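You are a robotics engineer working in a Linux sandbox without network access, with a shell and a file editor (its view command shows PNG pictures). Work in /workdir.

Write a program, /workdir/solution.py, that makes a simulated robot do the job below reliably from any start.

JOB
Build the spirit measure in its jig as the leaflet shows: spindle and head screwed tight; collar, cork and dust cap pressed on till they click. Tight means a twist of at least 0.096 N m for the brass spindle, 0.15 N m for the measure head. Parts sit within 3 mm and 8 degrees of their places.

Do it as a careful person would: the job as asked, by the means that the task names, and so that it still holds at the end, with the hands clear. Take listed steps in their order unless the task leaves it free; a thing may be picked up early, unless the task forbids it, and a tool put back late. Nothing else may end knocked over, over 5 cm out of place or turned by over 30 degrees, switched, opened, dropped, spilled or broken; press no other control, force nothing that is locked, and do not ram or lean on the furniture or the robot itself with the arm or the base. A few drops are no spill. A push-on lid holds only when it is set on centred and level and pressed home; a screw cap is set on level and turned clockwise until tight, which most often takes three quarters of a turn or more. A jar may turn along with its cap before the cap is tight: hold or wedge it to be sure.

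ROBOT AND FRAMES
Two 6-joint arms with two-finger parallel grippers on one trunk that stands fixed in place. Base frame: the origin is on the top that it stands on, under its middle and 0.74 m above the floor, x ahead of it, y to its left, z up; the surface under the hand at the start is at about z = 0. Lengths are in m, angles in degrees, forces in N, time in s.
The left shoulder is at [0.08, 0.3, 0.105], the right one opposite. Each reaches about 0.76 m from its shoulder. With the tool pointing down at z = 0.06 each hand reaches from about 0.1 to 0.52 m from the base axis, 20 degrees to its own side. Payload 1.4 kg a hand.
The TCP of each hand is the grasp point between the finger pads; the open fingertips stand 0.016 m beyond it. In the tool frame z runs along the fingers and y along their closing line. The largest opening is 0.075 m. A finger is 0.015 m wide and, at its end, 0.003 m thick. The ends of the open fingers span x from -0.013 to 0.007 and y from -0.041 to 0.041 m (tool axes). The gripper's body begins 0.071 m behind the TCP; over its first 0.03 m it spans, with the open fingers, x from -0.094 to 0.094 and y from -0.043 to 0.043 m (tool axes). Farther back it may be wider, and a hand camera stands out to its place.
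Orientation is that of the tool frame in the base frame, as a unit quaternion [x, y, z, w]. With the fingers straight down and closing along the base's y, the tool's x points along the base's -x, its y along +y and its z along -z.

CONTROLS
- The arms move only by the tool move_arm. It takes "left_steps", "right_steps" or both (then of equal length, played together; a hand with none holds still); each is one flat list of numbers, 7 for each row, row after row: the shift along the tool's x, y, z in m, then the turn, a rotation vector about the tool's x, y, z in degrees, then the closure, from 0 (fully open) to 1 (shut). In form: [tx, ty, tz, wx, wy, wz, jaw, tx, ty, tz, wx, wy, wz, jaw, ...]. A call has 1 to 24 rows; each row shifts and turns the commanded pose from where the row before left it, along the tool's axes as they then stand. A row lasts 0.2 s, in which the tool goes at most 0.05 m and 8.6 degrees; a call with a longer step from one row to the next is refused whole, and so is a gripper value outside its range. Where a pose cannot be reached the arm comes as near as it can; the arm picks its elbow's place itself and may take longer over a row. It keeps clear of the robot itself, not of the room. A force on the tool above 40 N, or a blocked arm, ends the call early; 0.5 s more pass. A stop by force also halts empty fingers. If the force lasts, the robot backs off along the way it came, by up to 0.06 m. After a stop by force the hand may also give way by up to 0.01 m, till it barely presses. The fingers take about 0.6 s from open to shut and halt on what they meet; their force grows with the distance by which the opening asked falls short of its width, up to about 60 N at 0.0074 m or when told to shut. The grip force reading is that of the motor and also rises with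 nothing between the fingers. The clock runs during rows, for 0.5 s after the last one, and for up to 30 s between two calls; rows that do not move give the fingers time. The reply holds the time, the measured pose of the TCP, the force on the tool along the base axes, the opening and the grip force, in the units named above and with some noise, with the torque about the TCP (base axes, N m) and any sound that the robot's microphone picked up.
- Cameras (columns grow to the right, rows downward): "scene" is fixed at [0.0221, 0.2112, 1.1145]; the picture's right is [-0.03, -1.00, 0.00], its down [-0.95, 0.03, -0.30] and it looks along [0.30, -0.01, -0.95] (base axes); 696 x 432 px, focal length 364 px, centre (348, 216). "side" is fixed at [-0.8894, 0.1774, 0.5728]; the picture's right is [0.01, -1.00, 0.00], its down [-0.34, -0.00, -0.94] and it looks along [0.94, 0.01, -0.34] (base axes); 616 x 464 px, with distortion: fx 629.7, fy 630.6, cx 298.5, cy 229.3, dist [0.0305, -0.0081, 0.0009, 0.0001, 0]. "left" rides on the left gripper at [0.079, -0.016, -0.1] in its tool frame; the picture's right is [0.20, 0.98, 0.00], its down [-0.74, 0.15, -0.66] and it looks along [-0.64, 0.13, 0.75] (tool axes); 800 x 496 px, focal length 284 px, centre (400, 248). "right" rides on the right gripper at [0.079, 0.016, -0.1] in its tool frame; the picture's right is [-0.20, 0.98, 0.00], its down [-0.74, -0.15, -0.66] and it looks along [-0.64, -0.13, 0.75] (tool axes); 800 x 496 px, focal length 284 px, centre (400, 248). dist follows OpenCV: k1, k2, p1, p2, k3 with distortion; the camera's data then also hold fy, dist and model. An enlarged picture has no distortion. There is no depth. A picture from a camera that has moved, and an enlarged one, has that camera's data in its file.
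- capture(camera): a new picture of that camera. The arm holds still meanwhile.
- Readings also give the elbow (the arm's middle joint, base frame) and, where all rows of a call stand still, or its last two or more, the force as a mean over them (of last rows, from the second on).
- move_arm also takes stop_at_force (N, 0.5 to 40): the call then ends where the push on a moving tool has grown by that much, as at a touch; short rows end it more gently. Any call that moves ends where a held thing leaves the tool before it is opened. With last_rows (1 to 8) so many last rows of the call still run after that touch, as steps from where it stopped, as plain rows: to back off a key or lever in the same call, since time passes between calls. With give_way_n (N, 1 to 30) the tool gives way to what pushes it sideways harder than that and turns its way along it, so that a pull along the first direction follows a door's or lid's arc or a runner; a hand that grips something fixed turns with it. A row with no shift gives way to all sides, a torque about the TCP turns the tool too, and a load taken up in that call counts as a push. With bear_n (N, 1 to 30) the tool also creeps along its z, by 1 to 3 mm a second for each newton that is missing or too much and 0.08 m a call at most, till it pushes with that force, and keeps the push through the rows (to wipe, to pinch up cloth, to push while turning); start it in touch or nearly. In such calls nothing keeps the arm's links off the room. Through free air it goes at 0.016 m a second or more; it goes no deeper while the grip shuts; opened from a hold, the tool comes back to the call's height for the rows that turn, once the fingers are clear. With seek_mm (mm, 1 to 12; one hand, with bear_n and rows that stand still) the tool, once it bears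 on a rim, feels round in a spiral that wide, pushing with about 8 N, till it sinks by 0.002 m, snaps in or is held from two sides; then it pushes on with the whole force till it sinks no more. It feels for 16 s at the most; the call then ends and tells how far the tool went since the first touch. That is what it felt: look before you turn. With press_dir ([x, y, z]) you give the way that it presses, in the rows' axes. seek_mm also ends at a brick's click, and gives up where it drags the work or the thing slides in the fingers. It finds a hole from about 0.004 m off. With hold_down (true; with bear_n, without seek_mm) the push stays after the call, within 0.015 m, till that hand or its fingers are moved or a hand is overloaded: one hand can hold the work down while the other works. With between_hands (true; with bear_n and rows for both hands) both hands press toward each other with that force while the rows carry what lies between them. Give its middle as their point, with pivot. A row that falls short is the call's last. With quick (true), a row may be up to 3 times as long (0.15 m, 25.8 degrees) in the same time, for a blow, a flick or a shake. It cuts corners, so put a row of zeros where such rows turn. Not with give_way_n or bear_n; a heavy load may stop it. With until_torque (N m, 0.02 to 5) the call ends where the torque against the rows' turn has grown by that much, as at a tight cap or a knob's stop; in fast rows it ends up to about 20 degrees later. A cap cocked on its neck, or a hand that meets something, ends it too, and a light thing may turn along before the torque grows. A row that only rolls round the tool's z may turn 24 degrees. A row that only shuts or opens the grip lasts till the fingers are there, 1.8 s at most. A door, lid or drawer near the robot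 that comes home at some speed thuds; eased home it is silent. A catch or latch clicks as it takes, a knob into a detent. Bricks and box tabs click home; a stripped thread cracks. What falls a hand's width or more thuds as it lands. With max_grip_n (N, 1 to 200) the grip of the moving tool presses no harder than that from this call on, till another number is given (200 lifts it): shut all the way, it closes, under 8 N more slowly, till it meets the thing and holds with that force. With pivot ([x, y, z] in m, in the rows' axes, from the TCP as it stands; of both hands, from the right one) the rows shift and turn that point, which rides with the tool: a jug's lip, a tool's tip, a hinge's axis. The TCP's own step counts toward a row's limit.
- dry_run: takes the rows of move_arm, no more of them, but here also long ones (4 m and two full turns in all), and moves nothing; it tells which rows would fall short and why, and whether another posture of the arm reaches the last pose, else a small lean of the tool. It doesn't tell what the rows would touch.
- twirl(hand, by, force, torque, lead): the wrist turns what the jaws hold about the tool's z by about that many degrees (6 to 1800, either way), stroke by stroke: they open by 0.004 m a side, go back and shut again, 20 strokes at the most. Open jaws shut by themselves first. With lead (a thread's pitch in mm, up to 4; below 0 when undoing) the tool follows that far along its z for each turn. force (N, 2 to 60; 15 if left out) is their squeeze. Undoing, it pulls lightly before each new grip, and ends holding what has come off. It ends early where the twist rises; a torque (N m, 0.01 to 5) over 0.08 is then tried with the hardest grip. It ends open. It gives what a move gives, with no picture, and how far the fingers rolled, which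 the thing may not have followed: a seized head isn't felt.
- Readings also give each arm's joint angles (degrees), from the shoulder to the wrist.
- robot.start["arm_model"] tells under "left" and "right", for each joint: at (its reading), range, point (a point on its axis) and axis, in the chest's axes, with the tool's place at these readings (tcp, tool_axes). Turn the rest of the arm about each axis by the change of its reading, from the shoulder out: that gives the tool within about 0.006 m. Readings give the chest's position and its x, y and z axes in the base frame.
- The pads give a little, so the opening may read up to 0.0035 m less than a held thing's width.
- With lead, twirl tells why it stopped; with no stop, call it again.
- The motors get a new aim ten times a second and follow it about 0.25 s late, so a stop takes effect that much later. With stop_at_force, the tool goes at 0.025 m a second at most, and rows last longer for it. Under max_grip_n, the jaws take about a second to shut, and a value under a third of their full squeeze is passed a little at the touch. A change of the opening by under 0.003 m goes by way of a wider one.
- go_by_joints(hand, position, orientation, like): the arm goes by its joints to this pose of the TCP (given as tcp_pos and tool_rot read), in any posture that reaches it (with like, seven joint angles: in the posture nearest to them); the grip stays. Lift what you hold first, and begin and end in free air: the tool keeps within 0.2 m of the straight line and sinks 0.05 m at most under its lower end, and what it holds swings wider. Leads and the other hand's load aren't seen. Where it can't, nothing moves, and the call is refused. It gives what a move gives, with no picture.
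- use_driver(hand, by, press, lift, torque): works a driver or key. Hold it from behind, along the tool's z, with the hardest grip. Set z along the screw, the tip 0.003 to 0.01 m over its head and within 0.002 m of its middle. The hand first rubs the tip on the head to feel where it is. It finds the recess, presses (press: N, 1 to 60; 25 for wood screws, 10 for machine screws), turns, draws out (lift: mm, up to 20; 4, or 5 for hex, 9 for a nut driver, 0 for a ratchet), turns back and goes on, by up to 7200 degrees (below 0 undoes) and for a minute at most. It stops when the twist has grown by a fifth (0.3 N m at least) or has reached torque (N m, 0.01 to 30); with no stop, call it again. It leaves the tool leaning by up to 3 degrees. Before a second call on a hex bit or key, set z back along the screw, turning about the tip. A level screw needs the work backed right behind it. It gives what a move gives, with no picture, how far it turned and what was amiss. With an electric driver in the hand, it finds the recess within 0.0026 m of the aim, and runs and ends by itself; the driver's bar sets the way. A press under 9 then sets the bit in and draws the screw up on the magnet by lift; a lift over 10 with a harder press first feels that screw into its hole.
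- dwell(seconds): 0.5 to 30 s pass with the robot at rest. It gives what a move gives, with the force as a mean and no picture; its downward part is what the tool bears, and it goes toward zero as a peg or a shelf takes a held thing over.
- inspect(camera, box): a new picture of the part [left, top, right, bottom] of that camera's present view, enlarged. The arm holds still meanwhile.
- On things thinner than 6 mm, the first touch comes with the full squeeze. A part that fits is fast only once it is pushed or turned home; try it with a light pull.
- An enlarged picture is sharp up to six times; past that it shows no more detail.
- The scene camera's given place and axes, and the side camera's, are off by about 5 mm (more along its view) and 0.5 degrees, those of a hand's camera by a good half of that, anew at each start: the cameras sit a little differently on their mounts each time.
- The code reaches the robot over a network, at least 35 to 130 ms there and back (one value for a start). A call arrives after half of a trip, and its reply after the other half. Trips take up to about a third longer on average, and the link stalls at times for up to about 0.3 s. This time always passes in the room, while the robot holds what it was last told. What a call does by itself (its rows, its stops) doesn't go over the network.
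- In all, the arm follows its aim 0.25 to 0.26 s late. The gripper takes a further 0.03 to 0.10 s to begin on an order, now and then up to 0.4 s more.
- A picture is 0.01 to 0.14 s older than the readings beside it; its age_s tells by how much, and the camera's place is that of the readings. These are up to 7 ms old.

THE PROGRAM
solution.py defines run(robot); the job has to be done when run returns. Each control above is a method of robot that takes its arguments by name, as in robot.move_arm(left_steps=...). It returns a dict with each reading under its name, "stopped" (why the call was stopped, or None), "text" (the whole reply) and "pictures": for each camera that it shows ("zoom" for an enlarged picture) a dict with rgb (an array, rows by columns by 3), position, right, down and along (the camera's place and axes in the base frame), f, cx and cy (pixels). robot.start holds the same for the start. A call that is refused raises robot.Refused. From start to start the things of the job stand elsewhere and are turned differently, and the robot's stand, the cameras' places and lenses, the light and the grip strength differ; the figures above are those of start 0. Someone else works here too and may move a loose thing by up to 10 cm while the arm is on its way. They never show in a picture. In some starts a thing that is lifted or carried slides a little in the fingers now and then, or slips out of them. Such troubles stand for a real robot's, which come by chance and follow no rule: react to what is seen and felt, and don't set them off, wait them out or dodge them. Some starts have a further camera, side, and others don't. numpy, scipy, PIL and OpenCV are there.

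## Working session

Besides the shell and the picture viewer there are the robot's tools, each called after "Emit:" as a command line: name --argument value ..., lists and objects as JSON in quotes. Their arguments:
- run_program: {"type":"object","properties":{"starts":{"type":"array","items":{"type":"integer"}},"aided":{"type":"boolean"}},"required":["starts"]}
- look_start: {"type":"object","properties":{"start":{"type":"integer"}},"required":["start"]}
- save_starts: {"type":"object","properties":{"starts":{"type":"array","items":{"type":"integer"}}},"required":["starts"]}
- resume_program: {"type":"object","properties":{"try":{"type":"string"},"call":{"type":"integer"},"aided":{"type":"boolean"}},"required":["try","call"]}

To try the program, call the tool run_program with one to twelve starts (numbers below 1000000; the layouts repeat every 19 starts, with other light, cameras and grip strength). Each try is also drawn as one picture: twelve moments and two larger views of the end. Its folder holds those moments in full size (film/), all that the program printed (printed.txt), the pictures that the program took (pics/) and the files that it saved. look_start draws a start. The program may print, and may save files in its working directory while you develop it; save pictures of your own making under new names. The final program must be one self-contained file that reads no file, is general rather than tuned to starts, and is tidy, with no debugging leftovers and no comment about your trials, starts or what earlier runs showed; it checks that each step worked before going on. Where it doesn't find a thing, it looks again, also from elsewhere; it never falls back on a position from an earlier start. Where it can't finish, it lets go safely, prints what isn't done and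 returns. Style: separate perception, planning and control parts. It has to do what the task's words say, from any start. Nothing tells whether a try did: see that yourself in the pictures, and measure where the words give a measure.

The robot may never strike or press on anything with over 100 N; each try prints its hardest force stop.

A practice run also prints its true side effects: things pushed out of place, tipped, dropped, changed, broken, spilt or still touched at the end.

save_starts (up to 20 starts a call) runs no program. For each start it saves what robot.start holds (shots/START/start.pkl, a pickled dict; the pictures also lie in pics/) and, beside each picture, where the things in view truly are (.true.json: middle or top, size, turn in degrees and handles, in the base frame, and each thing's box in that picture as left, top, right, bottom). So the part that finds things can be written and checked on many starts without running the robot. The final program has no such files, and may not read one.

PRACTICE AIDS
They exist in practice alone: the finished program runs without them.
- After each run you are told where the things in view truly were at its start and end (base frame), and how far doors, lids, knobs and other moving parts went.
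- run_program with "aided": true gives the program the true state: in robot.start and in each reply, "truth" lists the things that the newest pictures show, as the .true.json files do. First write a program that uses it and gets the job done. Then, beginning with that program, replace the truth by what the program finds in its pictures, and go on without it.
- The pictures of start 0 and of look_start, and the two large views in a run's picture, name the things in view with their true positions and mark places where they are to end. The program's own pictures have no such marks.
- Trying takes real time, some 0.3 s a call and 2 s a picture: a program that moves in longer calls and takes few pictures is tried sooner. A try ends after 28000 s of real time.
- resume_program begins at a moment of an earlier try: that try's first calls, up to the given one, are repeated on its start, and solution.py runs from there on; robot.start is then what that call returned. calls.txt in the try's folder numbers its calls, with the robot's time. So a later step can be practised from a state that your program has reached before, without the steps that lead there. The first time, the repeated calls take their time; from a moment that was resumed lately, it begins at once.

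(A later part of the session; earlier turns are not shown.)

```bash
cd /workdir && wc -l sol/*.py tmp/dev.py tmp/run_b.py && cat sol/a_base.py sol/b_shapes.py sol/c_things.py
```

```text
   100 sol/a_base.py
   114 sol/b_shapes.py
   266 sol/c_things.py
   184 sol/d_edges.py
   162 sol/e_find.py
    86 sol/f_jig.py
    77 sol/g_calib.py
   264 sol/h_plan.py
   151 sol/i_carry.py
   292 sol/j_arm.py
   105 sol/l_survey.py
    93 sol/m_eyes.py
    59 sol/n_hands.py
   252 sol/o_fitter.py
    56 tmp/dev.py
    68 tmp/run_b.py
  2329 total
"""Builds the spirit measure in its jig.

The file has four parts: what is known of the things and the robot, perception, planning and
control. Lengths are in metres and angles in radians unless a name or a comment says otherwise.
"""
import re
from dataclasses import dataclass

import cv2
import numpy as np
from scipy.linalg import block_diag
from scipy.optimize import least_squares, linear_sum_assignment
from scipy.spatial.transform import Rotation

MM = 1e-3
DEG = np.pi / 180
UP = np.array([0.0, 0.0, 1.0])


class Failure(Exception):
    """A step that did not work."""


class Stopped(Failure):
    """The robot has ended a move early."""


class Dropped(Failure):
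    """The held part has left the fingers."""


# ======================================================================================
# Geometry
# ======================================================================================

def rot_x(a):
    c, s = np.cos(a), np.sin(a)
    return np.array([[1, 0, 0], [0, c, -s], [0, s, c]])


def rot_y(a):
    c, s = np.cos(a), np.sin(a)
    return np.array([[c, 0, s], [0, 1, 0], [-s, 0, c]])


def rot_z(a):
    c, s = np.cos(a), np.sin(a)
    return np.array([[c, -s, 0], [s, c, 0], [0, 0, 1]])


def frame(rotation=None, position=(0, 0, 0)):
    pose = np.eye(4)
    if rotation is not None:
        pose[:3, :3] = rotation
    pose[:3, 3] = position
    return pose


def upright(position, yaw=0.0):
    return frame(rot_z(yaw), position)


def inverse(pose):
    back = pose[:3, :3].T
    return frame(back, -back @ pose[:3, 3])


def apply(pose, points):
    return np.asarray(points) @ pose[:3, :3].T + pose[:3, 3]


def shifted(pose, shift):
    return frame(pose[:3, :3], pose[:3, 3] + shift)


def twist(x):
    """The pose made of a shift x[:3] and a rotation vector x[3:]."""
    return frame(cv2.Rodrigues(np.array(x[3:6], float))[0], x[:3])


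def untwist(pose):
    return np.r_[pose[:3, 3], Rotation.from_matrix(pose[:3, :3]).as_rotvec()]


def unit(v):
    return v / np.maximum(np.linalg.norm(v, axis=-1, keepdims=True), 1e-12)


def wrap(angle, period=2 * np.pi):
    return (angle + period / 2) % period - period / 2


def yaw_of(pose):
    return np.arctan2(pose[1, 0], pose[0, 0])


def lean_of(pose):
    """The angle between a pose's z and the vertical."""
    return np.arccos(np.clip(pose[2, 2], -1, 1))


class Shape:
    """A solid of revolution about z with an optional cross bar along x.

    The profile lists (radius, height, material of the face that follows) in mm, from the middle
    of the foot outward, up and back in. The bar is (half length, half width, bottom, top) in mm.
    creases numbers those corners of the profile that show as lines within one material, and
    roughness tells by how many mm the outline in a picture may lie outside or inside the profile's.
    """
    CELL = 0.1 * MM

    def __init__(self, profile, bar=None, creases=(), roughness=0.1):
        self.corners = np.array([p[:2] for p in profile], float) * MM
        self.materials = [p[2] for p in profile]
        self.creases, self.roughness = creases, roughness * MM
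        self.bar = None if bar is None else np.array(bar, float) * MM
        self.radius, self.height = self.corners.max(0)
        self.extent = self.radius if bar is None else self.bar[0]
        if bar is not None:
            x, y, bottom, top = self.bar
            self._bar_body = Prism([(x, y, bottom), (-x, y, bottom), (-x, -y, bottom), (x, -y, bottom)],
                                   UP * (top - bottom))
        along = unit(np.roll(self.corners, -1, 0) - self.corners)
        self.normals = np.stack([along[:, 1], -along[:, 0]], 1)
        cells = np.round(self.corners / self.CELL).astype(np.int32) + [0, 4]
        solid = np.zeros((cells[:, 1].max() + 5, cells[:, 0].max() + 5), np.uint8)
        cv2.fillPoly(solid, [cells], 1)
        self.core = cv2.erode(solid, np.ones((5, 5), np.uint8)) > 0

    def width_above(self, height):
        """The greatest diameter from that height up."""
        rows = self.core[int(height / self.CELL) + 4:]
        return 2 * (np.flatnonzero(rows.any(0)).max() + 2) * self.CELL

    def contains(self, points):
        rows = np.clip(points[..., 2] / self.CELL + 4.5, 0, self.core.shape[0] - 1).astype(int)
        radii = np.hypot(points[..., 0], points[..., 1]) / self.CELL + 0.5
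        inside = self.core[rows, np.minimum(radii, self.core.shape[1] - 1).astype(int)]
        if self.bar is not None:
            half_length, half_width, bottom, top = self.bar + np.array([-1, -1, 1, -1]) * 0.2 * MM
            inside |= ((abs(points[..., 0]) < half_length) & (abs(points[..., 1]) < half_width)
                       & (points[..., 2] > bottom) & (points[..., 2] < top))
        return inside

    def outline(self, eye, spacing=1.0 * MM):
        """Points of the contours seen from the eye, with their tangents and outward directions."""
        pieces = self._rims(eye, spacing) + self._limbs(eye, spacing)
        if self.bar is not None:
            pieces += self._bar_body.edges(eye, 1.5 * spacing)
        return [np.vstack(column) for column in zip(*pieces)]

    def _rims(self, eye, spacing):
        pieces = []
        for i, (r, z) in enumerate(self.corners):
            before, after = self.normals[i - 1], self.normals[i]
            if r < 1 * MM:
                continue
            phi = np.linspace(0, 2 * np.pi, int(2 * np.pi * r / spacing), endpoint=False)
            out = np.stack([np.cos(phi), np.sin(phi), 0 * phi], 1)
            points = out * r + UP * z
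            facing = [((out * n[0] + UP * n[1]) * unit(eye - points)).sum(1) for n in (before, after)]
            convex = before[0] * after[1] - before[1] * after[0] > 0.01
            keep = convex & (facing[0] * facing[1] < 0)
            if self.materials[i - 1] != self.materials[i] or i in self.creases:
                keep |= (facing[0] > 0.1) & (facing[1] > 0.1)
            mean = before + after
            pieces.append((points[keep], np.cross(UP, out)[keep], (out * mean[0] + UP * mean[1])[keep]))
        return pieces

    def _limbs(self, eye, spacing):
        pieces = []
        for a, b, (nr, nz) in zip(self.corners, np.roll(self.corners, -1, 0), self.normals):
            count = int(np.linalg.norm(b - a) / spacing)
            if nr < 0.8 or count < 2:
                continue
            cosine = (a[0] - nz * (eye[2] - a[1]) / nr) / max(np.hypot(eye[0], eye[1]), 1e-6)
            if abs(cosine) >= 1:
                continue
            for side in (-1, 1):
                phi = np.arctan2(eye[1], eye[0]) + side * np.arccos(cosine)
                out = np.array([np.cos(phi), np.sin(phi), 0])
                pieces.append(segment(out * a[0] + UP * a[1], out * b[0] + UP * b[1], out, count))
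        return pieces


def segment(a, b, outward, count):
    """Evenly spread outline points between a and b."""
    t = (np.arange(count)[:, None] + 0.5) / count
    return a + (b - a) * t, np.tile(unit(b - a), (count, 1)), np.tile(outward, (count, 1))


class Prism:
    """A convex polygon swept along a vector."""

    def __init__(self, polygon, sweep):
        polygon = np.array(polygon, float)
        count, middle = len(polygon), polygon.mean(0) + sweep / 2
        following = np.roll(polygon, -1, 0)
        sides = unit(np.cross(following - polygon, sweep))
        sides *= np.sign(((polygon - middle) * sides).sum(1))[:, None]
        ends = np.tile(unit(sweep), (count, 1))
        self.starts = np.vstack([polygon, polygon + sweep, polygon])
        self.ends = np.vstack([following, following + sweep, polygon + sweep])
        self.normals = np.stack([np.vstack([sides, sides, sides]), np.vstack([-ends, ends, np.roll(sides, 1, 0)])])

    def edges(self, eye, spacing, creases=False):
        """The edges of its silhouette, and with creases also those between two faces in view."""
        facing = (self.normals * unit(eye - self.starts)).sum(2)
        keep = (facing.prod(0) < 0) | (creases & (facing.min(0) > 0.15))
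        pieces = []
        for a, b, outward in zip(self.starts[keep], self.ends[keep], self.normals.sum(0)[keep]):
            pieces.append(segment(a + 0.12 * (b - a), b - 0.12 * (b - a), outward,
                                  max(1, int(np.linalg.norm(b - a) / spacing))))
        return pieces

def ring(material, inner, outer, height, bevel, inner_bevel):
    return Shape([(r, z, material) for r, z in (
        (inner + inner_bevel, 0), (outer - bevel, 0), (outer, bevel), (outer, height - bevel),
        (outer - bevel, height), (inner + inner_bevel, height), (inner, height - inner_bevel),
        (inner, inner_bevel))])


def faces(material, *corners):
    return [(r, z, material) for r, z in corners]


SHAPES = {
    'push bar': Shape(faces('black', (0, 0), (11.2, 0), (12, .8), (12, 13.2), (11.2, 14))
                      + faces('steel', (6.5, 14), (6.5, 39.3), (5.8, 40), (2.9, 40), (2.9, 48.2), (2.1, 49), (0, 49)),
                      bar=(46, 5, 0, 8)),
    'return spring': Shape(faces('steel', (8, .2), (8.6, .2), (9.4, 1.2), (9.4, 16.8), (8.6, 17.8), (8, 17.8), (7.2, 16.8), (7.2, 1.2)),
                           roughness=0.35),
    'chrome housing': Shape(faces('chrome', (7.1, 0), (23, 0), (24, 1), (24, 6.6), (24, 19.85), (22.85, 21), (21.65, 21),
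                                  (20.65, 20), (20.65, 7.9), (8.1, 7.9), (7.1, 6.9)), creases=(3, 4, 6, 7, 8, 9, 10)),
    'brass spindle': Shape(faces('brass', (0, 0), (8.2, 0), (9, .8), (9, 9.2), (8.2, 10), (6, 10), (6, 43.2),
                                 (5.2, 44), (2.9, 44), (2.9, 52.2), (2.1, 53), (0, 53))),
    'red seal': ring('red', 14, 20, 5, .7, 1.2),
    'sight tube': ring('glass', 17.6, 20, 34, .7, .2),
    'green seal': ring('green', 6.7, 20, 5, .8, 1.1),
    'measure head': Shape(faces('black', (0, 0), (21.2, 0), (22, .8), (22, 11.2), (21.2, 12), (9, 12), (9, 23.4),
                                (8.2, 24.2), (6.5, 24.2), (6.5, 51.6), (5.9, 52.2))
                          + faces('steel', (5, 52.2), (5, 61.4), (4.4, 62), (0, 62))),
    'copper collar': ring('copper', 9.65, 19, 12, 1, .9),
    'tapered cork': Shape(faces('cork', (7.1, 0), (11.4, 0), (12, .6), (10, 27.4), (9.4, 28), (7.1, 28))),
    'dust cap': Shape(faces('yellow', (0, 0), (7.4, 0), (8, .6), (8, 13.2), (7.2, 14), (0, 14))),
}
REST_HEIGHT = 12 * MM


@dataclass(frozen=True)
class Step:
    """How one part goes into the jig. Heights are those of its foot over the table, in mm."""
    action: str
    guide: str            # the part whose axis it follows
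    entry: float          # where it first meets a close fit
    depth: float          # how far below that it has surely gone in
    seat: float
    grip: float           # the fingertips' height over its foot
    tilts: tuple          # of the tool, in degrees, best first
    turns: float = 0.0    # from the start of its thread to its seat
    twist: float = 0.0    # that makes it tight, in N m
    squeeze: float = 0.0  # for screwing it in or pressing it on, in N


STEPS = {
    'push bar': Step('set', 'jig', 31.3, 5, 20, 18, (10, 0, 20)),
    'return spring': Step('set', 'push bar', 60, 5, 34, 4, (10, 0, 20)),
    'chrome housing': Step('set', 'push bar', 60, 4.5, 52, 5, (10, 0, 20)),
    'brass spindle': Step('screw', 'push bar', 69, 1.5, 60, 22, (12, 5, 20), 6, 0.096, 60),
    'red seal': Step('let in', 'chrome housing', 73, 0, 60, 1.0, (10, 20, 0)),
    'sight tube': Step('set', 'chrome housing', 73, 4.5, 65, 14, (10, 0, 20)),
    'green seal': Step('set', 'brass spindle', 104, 2.8, 99, 1.0, (10, 20, 0)),
    'measure head': Step('screw', 'brass spindle', 113, 2.8, 104, 3.5, (12, 18, 6, 24, 30), 3, 0.15, 40),
    'copper collar': Step('press', 'measure head', 128, 5, 116, 3.5, (12, 18, 24, 30), squeeze=38),
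    'tapered cork': Step('press', 'measure head', 156, 5, 128, 5, (12, 18, 24, 30), squeeze=38),
    'dust cap': Step('press', 'measure head', 166, 4.5, 156, 4, (12, 18, 24, 30), squeeze=38),
}
PITCH = 1 * MM


class Jig:
    """The jig: a rounded plate with four bolts, and a block with four lugs and the pin on it."""
    roughness = 0.05 * MM
    HALF = np.array([65, 40]) * MM
    THICKNESS = 6 * MM
    ROUNDING = 1.9 * MM
    BOLT = np.array([55.1, 30.05, 9.1]) * MM
    BOLT_RADIUS = 5.1 * MM
    BLOCK = np.array([42, 15, 20.25]) * MM
    LUG_X = np.array([27.15, 36.85]) * MM
    LUG_Y = np.array([5.6, 7.3, 11.85]) * MM
    LUG_Z = np.array([27.5, 30]) * MM
    PIN = np.array([4, 2.8, 30.1, 31.25]) * MM
    TOP = 31 * MM

    def __init__(self, near_edges=False):
        """The plate's near edges merge with its shadow, so they are left out unless asked for."""
        self.near_edges, level = near_edges, self.BLOCK[2]
        corners = [np.array([x, y, 1]) for x in (-1, 1) for y in (-1, 1)]
        hexagon = np.array([rot_z(k * np.pi / 3)[:, 0] for k in range(6)]) * self.BOLT_RADIUS
        self.bolts = [Prism(hexagon + self.BOLT * c, UP * (self.THICKNESS - self.BOLT[2])) for c in corners]
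        (inner, bevel, outer), (shoulder, top) = self.LUG_Y, self.LUG_Z
        section = np.array([(self.LUG_X[0], y, z) for y, z in (
            (inner, level), (outer, level), (outer, top), (bevel, top), (inner, shoulder))])
        self.lugs = [Prism(section * c, c * [np.ptp(self.LUG_X), 0, 0]) for c in corners]
        radius, tip, shoulder, top = self.PIN / MM
        self.pin = Shape(faces('steel', (0, level / MM), (radius, level / MM), (radius, shoulder), (tip, top), (0, top)))

    def contains(self, points):
        x, y, z = np.moveaxis(points, -1, 0)
        x, y, margin = abs(x), abs(y), 0.3 * MM
        block = (x < self.BLOCK[0]) & (y < self.BLOCK[1]) & (z < self.BLOCK[2] - margin)
        lug = ((x > self.LUG_X[0] + margin) & (x < self.LUG_X[1] - margin) & (y < self.LUG_Y[2] - margin)
               & (z < self.LUG_Z[1] - margin) & (y - margin > np.interp(z, self.LUG_Z, self.LUG_Y[:2])))
        return block | lug | self.pin.contains(points)

    def outline(self, eye, spacing=1.0 * MM):
        pieces = [self.pin.outline(eye, 0.6 * spacing)]
        for k in range(4):
            out = rot_z(k * np.pi / 2)[:, 0]
            along, distance, half = np.cross(UP, out), self.HALF[k % 2], self.HALF[1 - k % 2] - 3 * MM
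            near = eye @ out > distance
            core = out * (distance - self.ROUNDING) + UP * (self.ROUNDING if near else self.THICKNESS - self.ROUNDING)
            normal = unit(np.cross(along, eye - core))
            normal *= np.sign(normal @ out)
            middle = core + normal * self.ROUNDING
            if self.near_edges or not near:
                pieces.append(segment(middle - along * half, middle + along * half, normal, int(half / spacing)))
        for bolt in self.bolts:
            pieces += bolt.edges(eye, 1.5 * spacing)
        for lug in self.lugs:
            pieces += lug.edges(eye, 2.0 * spacing, creases=True)
        return [np.vstack(column) for column in zip(*pieces)]


class Fingers:
    """The two finger blades in the tool frame, for a given opening."""
    EDGE = 6.5 * MM
    TIP = 14.5 * MM
    BACK = np.array([0, 27.1, 45, 58, 67, 72, 82]) * MM
    WIDTH = np.array([13.6, 36.5, 52, 75, 108, 108, 108]) * MM
    THICKNESS = np.array([3.03, 7.75, 15.2, 20.6, 24.3, 26.4, 30]) * MM

    def __init__(self, opening):
        self.half = opening / 2

    def contains(self, points, margin=0.8 * MM):
        back, across, out = self.TIP - points[..., 2], self.EDGE - points[..., 0], abs(points[..., 1]) - self.half
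        return ((back > -margin) & (across > -margin) & (out > -margin)
                & (across < np.interp(back, self.BACK, self.WIDTH) + 3 * margin)
                & (out < np.interp(back, self.BACK, self.THICKNESS) + margin))


class FingerEdges(Fingers):
    """Those edges of the blades that the hand's own camera sees against the room."""
    roughness = 0.01 * MM

    def contains(self, points, margin=0.0):
        return np.zeros(points.shape[:-1], bool)

    def outline(self, eye, spacing=1.0 * MM):
        pieces = []
        for side in (-1, 1):
            def point(across, out, back):
                return np.array([self.EDGE - across, side * (self.half + out), self.TIP - back])
            outward = np.array([0, side, 0.0])
            ridge = [point(0, self.THICKNESS[k], self.BACK[k]) for k in range(3)]
            heel = point(self.WIDTH[0], 0, 0)
            pieces += [segment(ridge[0], ridge[1], outward, 20), segment(ridge[1], ridge[2], outward, 14),
                       segment(heel, point(43 * MM, 1.3 * MM, 35 * MM), -outward, 20),
                       segment(point(3 * MM, 0, 0), point(11 * MM, 0, 0), -outward, 8),
                       segment(point(0, 0.8 * MM, 0), point(0, 2.2 * MM, 0), UP, 4)]
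        return [np.vstack(column) for column in zip(*pieces)]


class Group:
    """Several (shape, pose) bodies taken as one rigid body."""
    roughness = 0.05 * MM

    def __init__(self, bodies):
        self.bodies = list(bodies)

    def contains(self, points):
        return np.any([shape.contains(apply(inverse(pose), points)) for shape, pose in self.bodies], 0)

    def outline(self, eye, spacing=1.0 * MM):
        pieces = []
        for shape, pose in self.bodies:
            points, tangents, outward = shape.outline(apply(inverse(pose), eye), spacing)
            pieces.append((apply(pose, points), tangents @ pose[:3, :3].T, outward @ pose[:3, :3].T))
        return [np.vstack(column) for column in zip(*pieces)]


# ======================================================================================
# The arms' kinematics. Joints: yaw, shoulder, elbow, wrist pitch, wrist yaw, roll.
# ======================================================================================

SIDES = {'left': 1.0, 'right': -1.0}
LINKS = np.array([[0.02, 0, 0], [0, 0, 0.264], [-0.06, 0, 0.245], [0, 0, 0.0736], [0, 0, 0], [0.044, 0, 0.1667]])
TURNS = (rot_z, rot_y, rot_y, rot_y, rot_x, rot_z)
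AXES = (2, 1, 1, 1, 0, 2)
LOWEST = np.array([-143, -83, 26, -84, -84, -113]) * DEG
HIGHEST = np.array([143, 113, 170, 84, 84, 113]) * DEG
MASSES = np.array([0, 1.24, 0.85, 0.46, 0.35, 0.9])
MASS_CENTRES = np.array([[0, 0, 0], [0, 0, 0.13], [-0.055, 0, 0.12], [-0.02, 0, 0.06], [0, 0, 0], [0.01, 0, 0.08]])
STIFFNESS = np.array([49, 49, 48, 5.4, 6.7, 4.0])
FULL_OPENING = 75 * MM
FINGERTIP = 16 * MM


def arm_base(hand):
    return np.array([0.06, 0.3 * SIDES[hand], 0.105])


def tool_pose(position, heading, tilt):
    """A pose whose fingers close level and lean from straight down toward the heading."""
    return frame(rot_z(heading) @ rot_y(np.pi - tilt), position)


def heading_and_tilt(pose):
    heading = np.arctan2(-pose[0, 1], pose[1, 1])
    return heading, np.arctan2(pose[:3, 2] @ rot_z(heading)[:, 0], -pose[2, 2])


class Chain:
    """An arm at given joint angles: its joints' places and axes, and the tool's pose."""

    def __init__(self, hand, joints):
        rotation, point = np.eye(3), arm_base(hand)
        self.points, self.axes, self.centres = np.zeros((3, 6, 3))
        for k in range(6):
            rotation = rotation @ TURNS[k](joints[k])
            self.points[k], self.axes[k] = point, rotation[:, AXES[k]]
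            self.centres[k] = point + rotation @ MASS_CENTRES[k]
            point = point + rotation @ LINKS[k]
        self.tool = frame(rotation, point)

    def jacobian(self, point=None):
        point = self.tool[:3, 3] if point is None else point
        return np.hstack([np.cross(self.axes, point - self.points), self.axes]).T

    def gravity_torques(self):
        mass = np.cumsum(MASSES[::-1])[::-1, None]
        moment = np.cumsum((MASSES[:, None] * self.centres)[::-1], 0)[::-1]
        return (np.cross(moment - mass * self.points, -9.81 * UP) * self.axes).sum(1)


def joints_for(hand, pose):
    """The joint angles that put the tool at the pose, or None if it is too far or too near."""
    wrist = pose[:3, 3] - pose[:3, :3] @ LINKS[5] - arm_base(hand)
    yaw = np.arctan2(wrist[1], wrist[0])
    turn = rot_z(-yaw) @ pose[:3, :3]
    pitch = np.arctan2(turn[0, 2], turn[2, 2]) % (2 * np.pi)
    x = np.hypot(wrist[0], wrist[1]) - LINKS[0, 0] - LINKS[3, 2] * np.sin(pitch)
    z = wrist[2] - LINKS[3, 2] * np.cos(pitch)
    upper, fore = LINKS[1, 2], np.linalg.norm(LINKS[2])
    cosine = (x * x + z * z - upper ** 2 - fore ** 2) / (2 * upper * fore)
    if abs(cosine) > 1:
        return None
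    bend = np.arccos(cosine)
    shoulder = np.arctan2(x, z) - np.arctan2(fore * np.sin(bend), upper + fore * cosine)
    elbow = bend + np.arctan2(-LINKS[2, 0], LINKS[2, 2])
    return np.array([yaw, shoulder, elbow, pitch - shoulder - elbow, -np.arcsin(turn[1, 2]),
                     np.arctan2(turn[1, 0], turn[1, 1])])


def read_pose(hand, reading):
    return frame(Rotation.from_quat(reading[hand + '_tool_rot']).as_matrix(), reading[hand + '_tcp_pos'])


def read_joints(hand, reading):
    """The motors' angles, sharpened by the tool pose that is read along with them."""
    q, side = np.radians(reading[hand + '_joint angles']), SIDES[hand]
    joints = np.array([-side * q[0], q[1], q[3], q[4], -side * (q[5] - np.pi / 2), -side * q[6]])
    chain, pose = Chain(hand, joints), read_pose(hand, reading)
    weights = np.repeat([1 / (0.1 * MM), 1 / 6e-4], 3)
    miss = np.r_[pose[:3, 3] - chain.tool[:3, 3], untwist(pose @ inverse(chain.tool))[3:]]
    system = np.vstack([chain.jacobian() * weights[:, None], np.eye(6) / 5e-4])
    return joints + np.linalg.lstsq(system, np.r_[miss * weights, np.zeros(6)], rcond=None)[0]
```

```bash
cd /workdir && cat sol/h_plan.py sol/i_carry.py
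```

```text
# ======================================================================================
# Planning
# ======================================================================================

def hand_spheres(hand, opening):
    """Spheres (x, y, z, radius) in the tool frame that cover the fingers, the gripper and its camera."""
    spheres = []
    for back in np.array([0, 8, 16, 24, 33, 42, 51, 60, 68, 80]) * MM:
        width, thickness = (np.interp(back, Fingers.BACK, v) for v in (Fingers.WIDTH, Fingers.THICKNESS))
        radius = min(thickness / 2, 8 * MM)
        for x in np.linspace(radius, width - radius, int(width / max(7 * MM, 1.5 * radius)) + 2):
            for y in {radius, thickness - radius}:
                spheres += [(Fingers.EDGE - x, side * (opening / 2 + y), FINGERTIP - radius - back, radius)
                            for side in (-1, 1)]
    spheres += [(x, y, -.088, .018) for x in np.linspace(-.09, .005, 5) for y in (-.035, 0, .035)]
    spheres += [(-.044, 0, z, .045) for z in (-.12, -.15)] + [(-.044, 0, z, .058) for z in (-.18, -.23)]
    spheres += [(x, -.016 * SIDES[hand], -.103, r) for x, r in ((.08, .02), (.05, .012), (.02, .012))]
    return np.array(spheres)


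def load_spheres(shape, pose):
    """Spheres that cover a held part, whose pose is given in the tool frame."""
    around = np.array([rot_z(a)[:, 0] for a in np.arange(8) * np.pi / 4])
    points = [around * (shape.radius - 3 * MM) + UP * 3 * MM, [UP * (shape.height - 3 * MM)]]
    if shape.bar is not None:
        points.append([[x, 0, 3 * MM] for x in np.linspace(-1, 1, 9) * shape.extent])
    points = apply(pose, np.vstack(points))
    return np.c_[points, np.full(len(points), 3 * MM)]


def link_spheres(chain):
    """Spheres that cover the upper arm and the forearm."""
    t = np.linspace(0, 1, 7)[:, None]
    points = np.vstack([chain.points[k] + (chain.points[k + 1] - chain.points[k]) * t for k in (1, 2)])
    return np.c_[points, np.repeat([.045, .06], 7)]


def moved_spheres(pose, spheres):
    return np.c_[apply(pose, spheres[:, :3]), spheres[:, 3]]


def outside(*excess):
    """The distance from a box-like body, given how far a point is beyond each pair of its faces."""
    excess = np.array(excess)
    return np.linalg.norm(np.maximum(excess, 0), axis=0) + np.minimum(excess.max(0), 0)


def box_distance(points, pose, half_x, half_y, top):
    x, y, z = apply(inverse(pose), points).T
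    return outside(abs(x) - half_x, abs(y) - half_y, z - top)


def part_distance(points, shape, pose):
    x, y, z = apply(inverse(pose), points).T
    foot = shape.corners[shape.corners[:, 0] > 0.85 * shape.radius, 1].max()
    stem = shape.corners[shape.corners[:, 1] >= min(foot + 1 * MM, shape.height), 0].max()
    radial = np.hypot(x, y)
    distance = np.minimum(outside(radial - shape.radius, z - foot, -z), outside(radial - stem, z - shape.height, -z))
    if shape.bar is not None:
        distance = np.minimum(distance, box_distance(points, pose, shape.bar[0], shape.bar[1], shape.bar[3]))
    return distance


def mast_distance(points):
    """The distance from the pole that leans backward on the robot's trunk."""
    along, points = rot_y(-25 * DEG)[:, 2], points - UP * 0.1
    return np.linalg.norm(points - np.outer(np.maximum(points @ along, 0), along), axis=1) - 0.025


class Room:
    """What stands where, and how far a set of spheres keeps from it."""
    FAR = 0.04
    WALL = 0.47    # from the jig, which is bolted to the bench, toward the leaflet

    def __init__(self, calibration):
        self.calibration = calibration
        self.leaflet = self.rest = None
        self.loose = {}
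        self.built = {}
        self.arms = {}

    @property
    def jig(self):
        return self.calibration.jig

    def bodies(self, ignore=()):
        """The (shape, pose) of every part that is loose or in the jig."""
        poses = {**self.loose, **{name: self.jig @ pose for name, pose in self.built.items()}}
        return [(SHAPES[name], pose) for name, pose in poses.items() if name not in ignore]

    def distances(self, spheres, ignore=()):
        """For each sphere its distance from the nearest thing that stands on the table."""
        points = spheres[:, :3]
        found = [outside(np.hypot(points[:, 0], points[:, 1]) - 0.05, points[:, 2] - 0.11), mast_distance(points)]
        found += [box_distance(points, upright(arm_base(hand) * [1, 1, 0]), .04, .105, .01) for hand in SIDES]
        if self.leaflet is not None:
            x, y, z = apply(inverse(self.leaflet), points).T
            found.append(outside(abs(x) - 0.225, (-0.1 - y) * 0.852 + z * 0.524, z - 0.27, y - 0.13))
            backward = self.jig[:3, 1] * np.sign(self.jig[:3, 1] @ self.leaflet[:3, 1])
            found.append(self.WALL - (points - self.jig[:3, 3]) @ backward)
        if self.jig is not None and 'jig' not in ignore:
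            found += [box_distance(points, self.jig, *Jig.HALF, Jig.BOLT[2]),
                      box_distance(points, self.jig, *Jig.BLOCK[:2], Jig.TOP)]
        if self.rest is not None and 'rest' not in ignore:
            found.append(box_distance(points, self.rest, .077, .032, REST_HEIGHT))
        low, high = points.min(0) - 0.17, points.max(0) + 0.17
        found += [part_distance(points, shape, pose) for shape, pose in self.bodies(ignore)
                  if np.all((pose[:3, 3] > low) & (pose[:3, 3] < high + 0.05))]
        return np.min(found, 0) - spheres[:, 3]

    def clearance(self, hand, pose, spheres, ignore=(), slack=0.0):
        """How far the arm keeps from everything with its tool at the pose; -1 if out of reach."""
        joints = self.calibration.motor_joints(hand, pose, slack)
        if joints is None:
            return -1.0
        links, tool = link_spheres(Chain(hand, joints)), moved_spheres(pose, spheres)
        bulk = tool[tool[:, 3] > 7 * MM]
        found = [self.distances(np.vstack([tool, links[8:]]), ignore).min(), self.FAR,
                 2 * (bulk[:, 2] - bulk[:, 3]).min(),
                 gap(bulk, np.vstack([links[:5], np.r_[arm_base(hand) * [1, 1, .4], .05]]))]
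        found += [gap(np.vstack([bulk, links]), other) - 0.02 for name, other in self.arms.items() if name != hand]
        return min(found)


def gap(some, others):
    """The least distance between two sets of spheres."""
    return (np.linalg.norm(some[:, None, :3] - others[:, :3], axis=2) - some[:, 3:] - others[:, 3]).min()


def stance_of(hand, pose):
    """A tool pose as distance and bearing from the arm's base, height, turn off that bearing, and tilt."""
    x, y, _ = pose[:3, 3] - arm_base(hand)
    heading, tilt = heading_and_tilt(pose)
    bearing = np.arctan2(y, x)
    return np.array([np.hypot(x, y), bearing, pose[2, 3], wrap(heading - bearing), tilt])


def pose_of(hand, stance):
    distance, bearing, height, turn, tilt = stance
    position = arm_base(hand) * [1, 1, 0] + rot_z(bearing)[:, 0] * distance + UP * height
    return tool_pose(position, bearing + turn, tilt)


def stance_path(hand, stances, step=32 * MM, turn=6 * DEG):
    """Poses through the stances in steps that fit into one row each."""
    poses = []
    for a, b in zip(stances, stances[1:]):
        distance, bearing, height, twisting, tilt = b - a
        length = np.linalg.norm([distance, bearing * max(a[0], b[0]), height])
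        count = int(np.ceil(max(length / step, np.hypot(bearing + twisting, tilt) / turn) - 0.02))
        poses += [pose_of(hand, a + (b - a) * k / count) for k in range(1, count + 1)]
    return poses


def straight_path(start, goal, step):
    move = untwist(inverse(start) @ goal)
    count = max(1, int(np.ceil(max(np.linalg.norm(move[:3]) / step, np.linalg.norm(move[3:]) / (5 * DEG)))))
    return [start @ twist(move * k / count) for k in range(1, count + 1)]


def raised(room, hand, stance, height, distance):
    """The nearest stance within reach that is at least that high and at most that far out."""
    for nearer in (0, .03, .06, .1):
        for straighten in (1, .5, 0):
            for more_tilt in np.arange(0, 56, 5) * DEG:
                other = np.array([min(stance[0], distance) - nearer, stance[1], max(stance[2], height),
                                  stance[3] * straighten, stance[4] + more_tilt])
                joints = room.calibration.motor_joints(hand, pose_of(hand, other))
                if joints is not None and joints[3] < 81 * DEG and joints[2] > 28 * DEG:
                    return other
    return stance


def tilted_into_reach(room, hand, pose):
    """The pose, tilted about the fingertips by as little as keeps the wrist off its end."""
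    tip = frame(None, apply(pose, UP * FINGERTIP))
    for axis in (pose[:3, 1], rot_z(stance_of(hand, pose)[1])[:, 1]):
        for more_tilt in np.arange(0, 40, 1.0) * DEG:
            other = tip @ twist(np.r_[0, 0, 0, -axis * more_tilt]) @ inverse(tip) @ pose
            if room.calibration.motor_joints(hand, other) is not None:
                return other
    return pose


class Route:
    """Finds a way through free air for a hand, as low and direct as is safe."""
    DETOURS = ((.1, 9), (.125, 9), (.15, 9), (.1, .3), (.18, 9), (.15, .3), (.21, 9), (.15, .22), (.24, 9), (.21, .3))

    def __init__(self, room, hand, start, goal, spheres):
        self.room, self.hand, self.spheres, self.goal = room, hand, spheres, goal
        self.ends = [stance_of(hand, start), stance_of(hand, goal)]
        self.slack = (3.5 if room.calibration.motor_joints(hand, start) is not None else 7) * DEG
        self.tight = [(pose[:3, 3], max(room.clearance(hand, pose_of(hand, end), spheres, slack=np.pi), least))
                      for pose, end, least in zip((start, goal), self.ends, (-0.1, -0.03))]

    def is_free(self, stances, margin):
        """Near its ends a way need not keep more clear of things than the ends themselves do."""
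        for pose in stance_path(self.hand, stances, 16 * MM, 3 * DEG):
            wanted = min(margin, *(least - 2 * MM + 15 * margin * np.linalg.norm(pose[:3, 3] - end)
                                   for end, least in self.tight))
            if self.room.clearance(self.hand, pose, self.spheres, slack=self.slack) < wanted:
                return False
        return True

    def detours(self):
        a, b = self.ends
        yield [a, b]
        for height, distance in self.DETOURS:
            via = ((a, 9), (a, distance), (b, distance), (b, 9))
            yield [a, *(raised(self.room, self.hand, stance, height, far) for stance, far in via), b]

    def roam(self, margin):
        """Grows a tree of free legs from each end till the two meet."""
        random, trees, (a, b) = np.random.default_rng(0), [[[end]] for end in self.ends], self.ends
        for _ in range(150):
            stance = a + (b - a) * np.clip(random.uniform(-.6, 1.6), 0, 1) + random.normal(0, [.05, .15, .04, .4, .2])
            stance, met = raised(self.room, self.hand, stance, random.uniform(0.05, 0.25), 9), []
            for tree in trees:
                branch = min(tree, key=lambda way: np.linalg.norm((way[-1] - stance) * [1, .4, 1, .1, .1]))
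                if self.is_free([branch[-1], stance], margin):
                    tree.append(branch + [stance])
                    met.append(tree[-1])
            if len(met) == 2:
                return met[0] + met[1][-2::-1]
        return None

    def poses(self):
        for margin in (20 * MM, 10 * MM, 2 * MM):
            way = next((way for way in self.detours() if self.is_free(way, margin)), None) or self.roam(margin)
            if way:
                return stance_path(self.hand, way) or [self.goal]
        raise Failure(f'the {self.hand} hand has no free way')


def parking_pose(room, hand):
    """A folded pose, turned away from the other arm as far as the room allows."""
    spheres = hand_spheres(hand, FULL_OPENING)
    poses = [pose_of(hand, [distance, SIDES[hand] * bearing * DEG, .13, 0, 0])
             for bearing in (75, 55, 95, 35, 15, -5, -25) for distance in (.2, .15)]
    return max(poses, key=lambda pose: room.clearance(hand, pose, spheres))


def viewing_poses(room, hand, target, ranges):
    """Free poses whose tool points at the target from one of the ranges."""
    spheres, bearing = hand_spheres(hand, FULL_OPENING), stance_of(hand, frame(None, target))[1]
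    poses = [tool_pose(target, bearing + turn * DEG, tilt * DEG) @ frame(None, -UP * distance)
             for turn in (0, -25, 25, -50, 50, -75, 75) for tilt in (0, 15, 30, 45, 58) for distance in ranges]
    return [pose for pose in poses if pose[2, 3] > 0.11 and room.clearance(hand, pose, spheres) > 0.035]


def calibration_poses(room, hand, count):
    """Views of the jig from postures that differ as much as they can."""
    poses = viewing_poses(room, hand, room.jig[:3, 3], (.12, .15, .19, .24, .3))
    if not poses:
        return []
    joints = np.array([room.calibration.motor_joints(hand, pose) for pose in poses]) * [1.5, 1, 1, 1, 1, .6]
    distances = np.array([np.linalg.norm((pose - room.jig)[:3, 3]) for pose in poses])
    chosen = [int(np.argmin(abs(joints[:, 4]) + abs(joints[:, 5]) + 8 * abs(distances - 0.17)))]
    while len(chosen) < min(count, len(poses)):
        novelty = np.linalg.norm(joints[:, None] - joints[chosen], axis=2).min(1)
        chosen.append(int(np.argmax(novelty / (0.1 + distances))))
    return [poses[k] for k in chosen[:1] + sorted(chosen[1:], key=lambda k: joints[k, 5])]



def stack_top(room):
    return max([Jig.TOP] + [pose[2, 3] + SHAPES[name].height for name, pose in room.built.items()])


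def grasp_pose(part, heading, tilt, grip):
    """The tool's pose on a standing part. The more it tilts, the nearer to their corner the pads take it."""
    corner = part[:3, 3] + UP * grip - rot_z(heading)[:, 0] * Fingers.EDGE * max(0.0, 1 - tilt / (45 * DEG))
    return tool_pose(corner, heading, tilt) @ frame(None, (-Fingers.EDGE, 0, -FINGERTIP))


def usual_width(name):
    return SHAPES[name].width_above(STEPS[name].grip * MM)


def wide_opening(width):
    """The opening with which the fingers pass a part that wide."""
    return min(width + 18 * MM, FULL_OPENING)


@dataclass
class Grasp:
    """A way to take a part from the table or to put it there; retreat leads from it into free air."""
    hand: str
    heading: float
    tilt: float
    grip: float
    width: float
    pose: np.ndarray
    retreat: np.ndarray
    cost: float

    @property
    def hover(self):
        return shifted(self.pose, self.retreat)


def posture_cost(room, hand, pose):
    """Grows as the wrist turns and as the joints near their ends."""
    joints = room.calibration.motor_joints(hand, pose, np.pi)
    near_end = np.maximum(0, 1 - np.minimum(joints - LOWEST, HIGHEST - joints) / (10 * DEG))
    return 0.5 * (joints[4] ** 2 + joints[5] ** 2) + (near_end ** 2).sum()


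def plan_grasp(room, hand, name, part, heading, tilt, grip):
    """The grasp with that heading, tilt and height of the fingertips, or None if there is no room for it."""
    width = SHAPES[name].width_above(grip)
    pose, spheres = grasp_pose(part, heading, tilt, grip), hand_spheres(hand, wide_opening(width))
    ignore = (name, 'rest') if part[2, 3] > REST_HEIGHT / 2 else (name,)
    clearance = room.clearance(hand, pose, spheres, ignore)
    if clearance < 3 * MM:
        return None
    rise = max(SHAPES[name].height - grip + 18 * MM, 68 * MM - part[2, 3] - grip, 35 * MM)
    for slant in dict.fromkeys((0.0, tilt / 2, tilt)):
        retreat = (UP - rot_z(heading)[:, 0] * np.tan(slant)) * rise
        retreat *= min(1, 0.1 / np.linalg.norm(retreat))
        least = min(room.clearance(hand, shifted(pose, retreat * share), spheres, ignore) for share in (.25, .5, 1))
        if least >= 3 * MM:
            tight = max(0, 1 - min(least, clearance) / (20 * MM))
            cost = posture_cost(room, hand, pose) + 3 * tight ** 2 + slant
            return Grasp(hand, heading, tilt, grip, width, pose, retreat, cost)
    return None


def grasps(room, hand, name, part, tilt, grip):
    """All grasps of a standing part with that tilt and height of the fingertips, best first."""
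    bearing = stance_of(hand, part)[1]
    found = (plan_grasp(room, hand, name, part, bearing + turn * DEG, tilt, grip) for turn in range(-90, 91, 15))
    return sorted((grasp for grasp in found if grasp), key=lambda grasp: grasp.cost)


@dataclass
class Fitting:
    """The yaw at which a held part goes down the jig's axis, and how far it can be turned from there."""
    yaw: float
    stroke: float
    cost: float


def plan_fitting(room, hand, name, held):
    """The best way to bring a part that is held so into the jig, or None."""
    step, spheres = STEPS[name], hand_spheres(hand, wide_opening(usual_width(name)))

    def cost_at(yaw):
        poses = [upright(room.jig[:3, 3] + UP * height, yaw) @ inverse(held)
                 for height in (stack_top(room) + 14 * MM, step.seat * MM)]
        clearance = min(room.clearance(hand, pose, spheres, ('jig', name, *room.built)) for pose in poses)
        if clearance < 8 * MM:
            return np.inf
        return posture_cost(room, hand, poses[0]) + 3 * max(0, 1 - clearance / (25 * MM)) ** 2

    ahead = stance_of(hand, room.jig)[1] - heading_and_tilt(inverse(held))[0]
    if step.action == 'screw':
        yaws = ahead + np.arange(-90, 91, 15) * DEG
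        costs = [cost_at(yaw) for yaw in yaws]
        options = [Fitting(yaws[j], yaws[j] - yaws[i], max(costs[i:j + 1]) / 4 + 3 / (yaws[j] - yaws[i]) - 1.3)
                   for i in range(len(yaws)) for j in range(i + 4, len(yaws))]
    elif SHAPES[name].bar is not None:
        options = [Fitting(yaw, 0.0, cost_at(yaw)) for yaw in yaw_of(room.jig) + np.array([0, np.pi])]
    else:
        options = [Fitting(yaw, 0.0, cost_at(yaw)) for yaw in ahead + np.arange(-60, 61, 20) * DEG]
    return min((option for option in options if option.cost < np.inf), key=lambda option: option.cost, default=None)


def plan_direct(room, name, part, hands):
    """The best grasp from which the part can go straight into the jig, or None."""
    options = []
    for hand in hands:
        for rank, tilt in enumerate(np.array(STEPS[name].tilts) * DEG):
            found = grasps(room, hand, name, part, tilt, STEPS[name].grip * MM)
            for grasp in found[:1] if SHAPES[name].bar is None else found:
                fitting = plan_fitting(room, hand, name, inverse(grasp.pose) @ part)
                if fitting is not None:
                    far = stance_of(hand, room.jig)[0]
                    options.append((grasp.cost + fitting.cost + 0.4 * rank + 3 * far, grasp))
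    return min(options, key=lambda option: option[0], default=(0, None))[1]


def free_spots(room, name, margin):
    """Places on the table, near the jig and clear of everything, where a part may be put down."""
    spots = work_area(0.03, room.jig[:3, 3], 0.3)
    spots = spots[spots[:, 0] > 0.1]
    spheres = np.c_[spots + UP * 5 * MM, np.full(len(spots), SHAPES[name].extent)]
    return spots[room.distances(spheres, (name,)) > margin]


def plan_relay(room, name, hands):
    """A grasp of a loose part and one for putting it down where it can be taken into the jig."""
    part = room.loose[name]
    takes = []
    for hand in hands:
        for tilt in np.array([10, 0, 20, 30, 40, 46, 52, 58, 63, 67]) * DEG:
            for grip in np.arange(STEPS[name].grip * MM, max(0.75 * SHAPES[name].height, 4 * MM), 4 * MM):
                found = grasps(room, hand, name, part, tilt, grip)[:1]
                takes += [(grasp.cost + 2 * tilt ** 2 + 20 * grip, grasp) for grasp in found]
                if tilt < 45 * DEG:
                    break
    builder = min(hands, key=lambda hand: stance_of(hand, room.jig)[0])
    for _, take in sorted(takes, key=lambda option: option[0]):
        for margin in (45 * MM, 25 * MM):
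            spots = free_spots(room, name, margin)
            reaches = np.array([np.linalg.norm((spots - arm_base(hand))[:, :2], axis=1) for hand in (take.hand, builder)])
            order = np.argsort(abs(reaches[0] - 0.3 - 0.25 * take.tilt) + 2 * abs(reaches[1] - 0.3)
                               + 0.3 * np.linalg.norm(spots - part[:3, 3], axis=1))
            for spot in spots[order[:25]]:
                for put in grasps(room, take.hand, name, upright(spot), take.tilt, take.grip)[:1]:
                    placed = upright(spot, yaw_of(part) + put.heading - take.heading)
                    if plan_direct(room, name, placed, hands):
                        return take, put
    raise Failure(f'no hand can bring the {name} to the jig')
```

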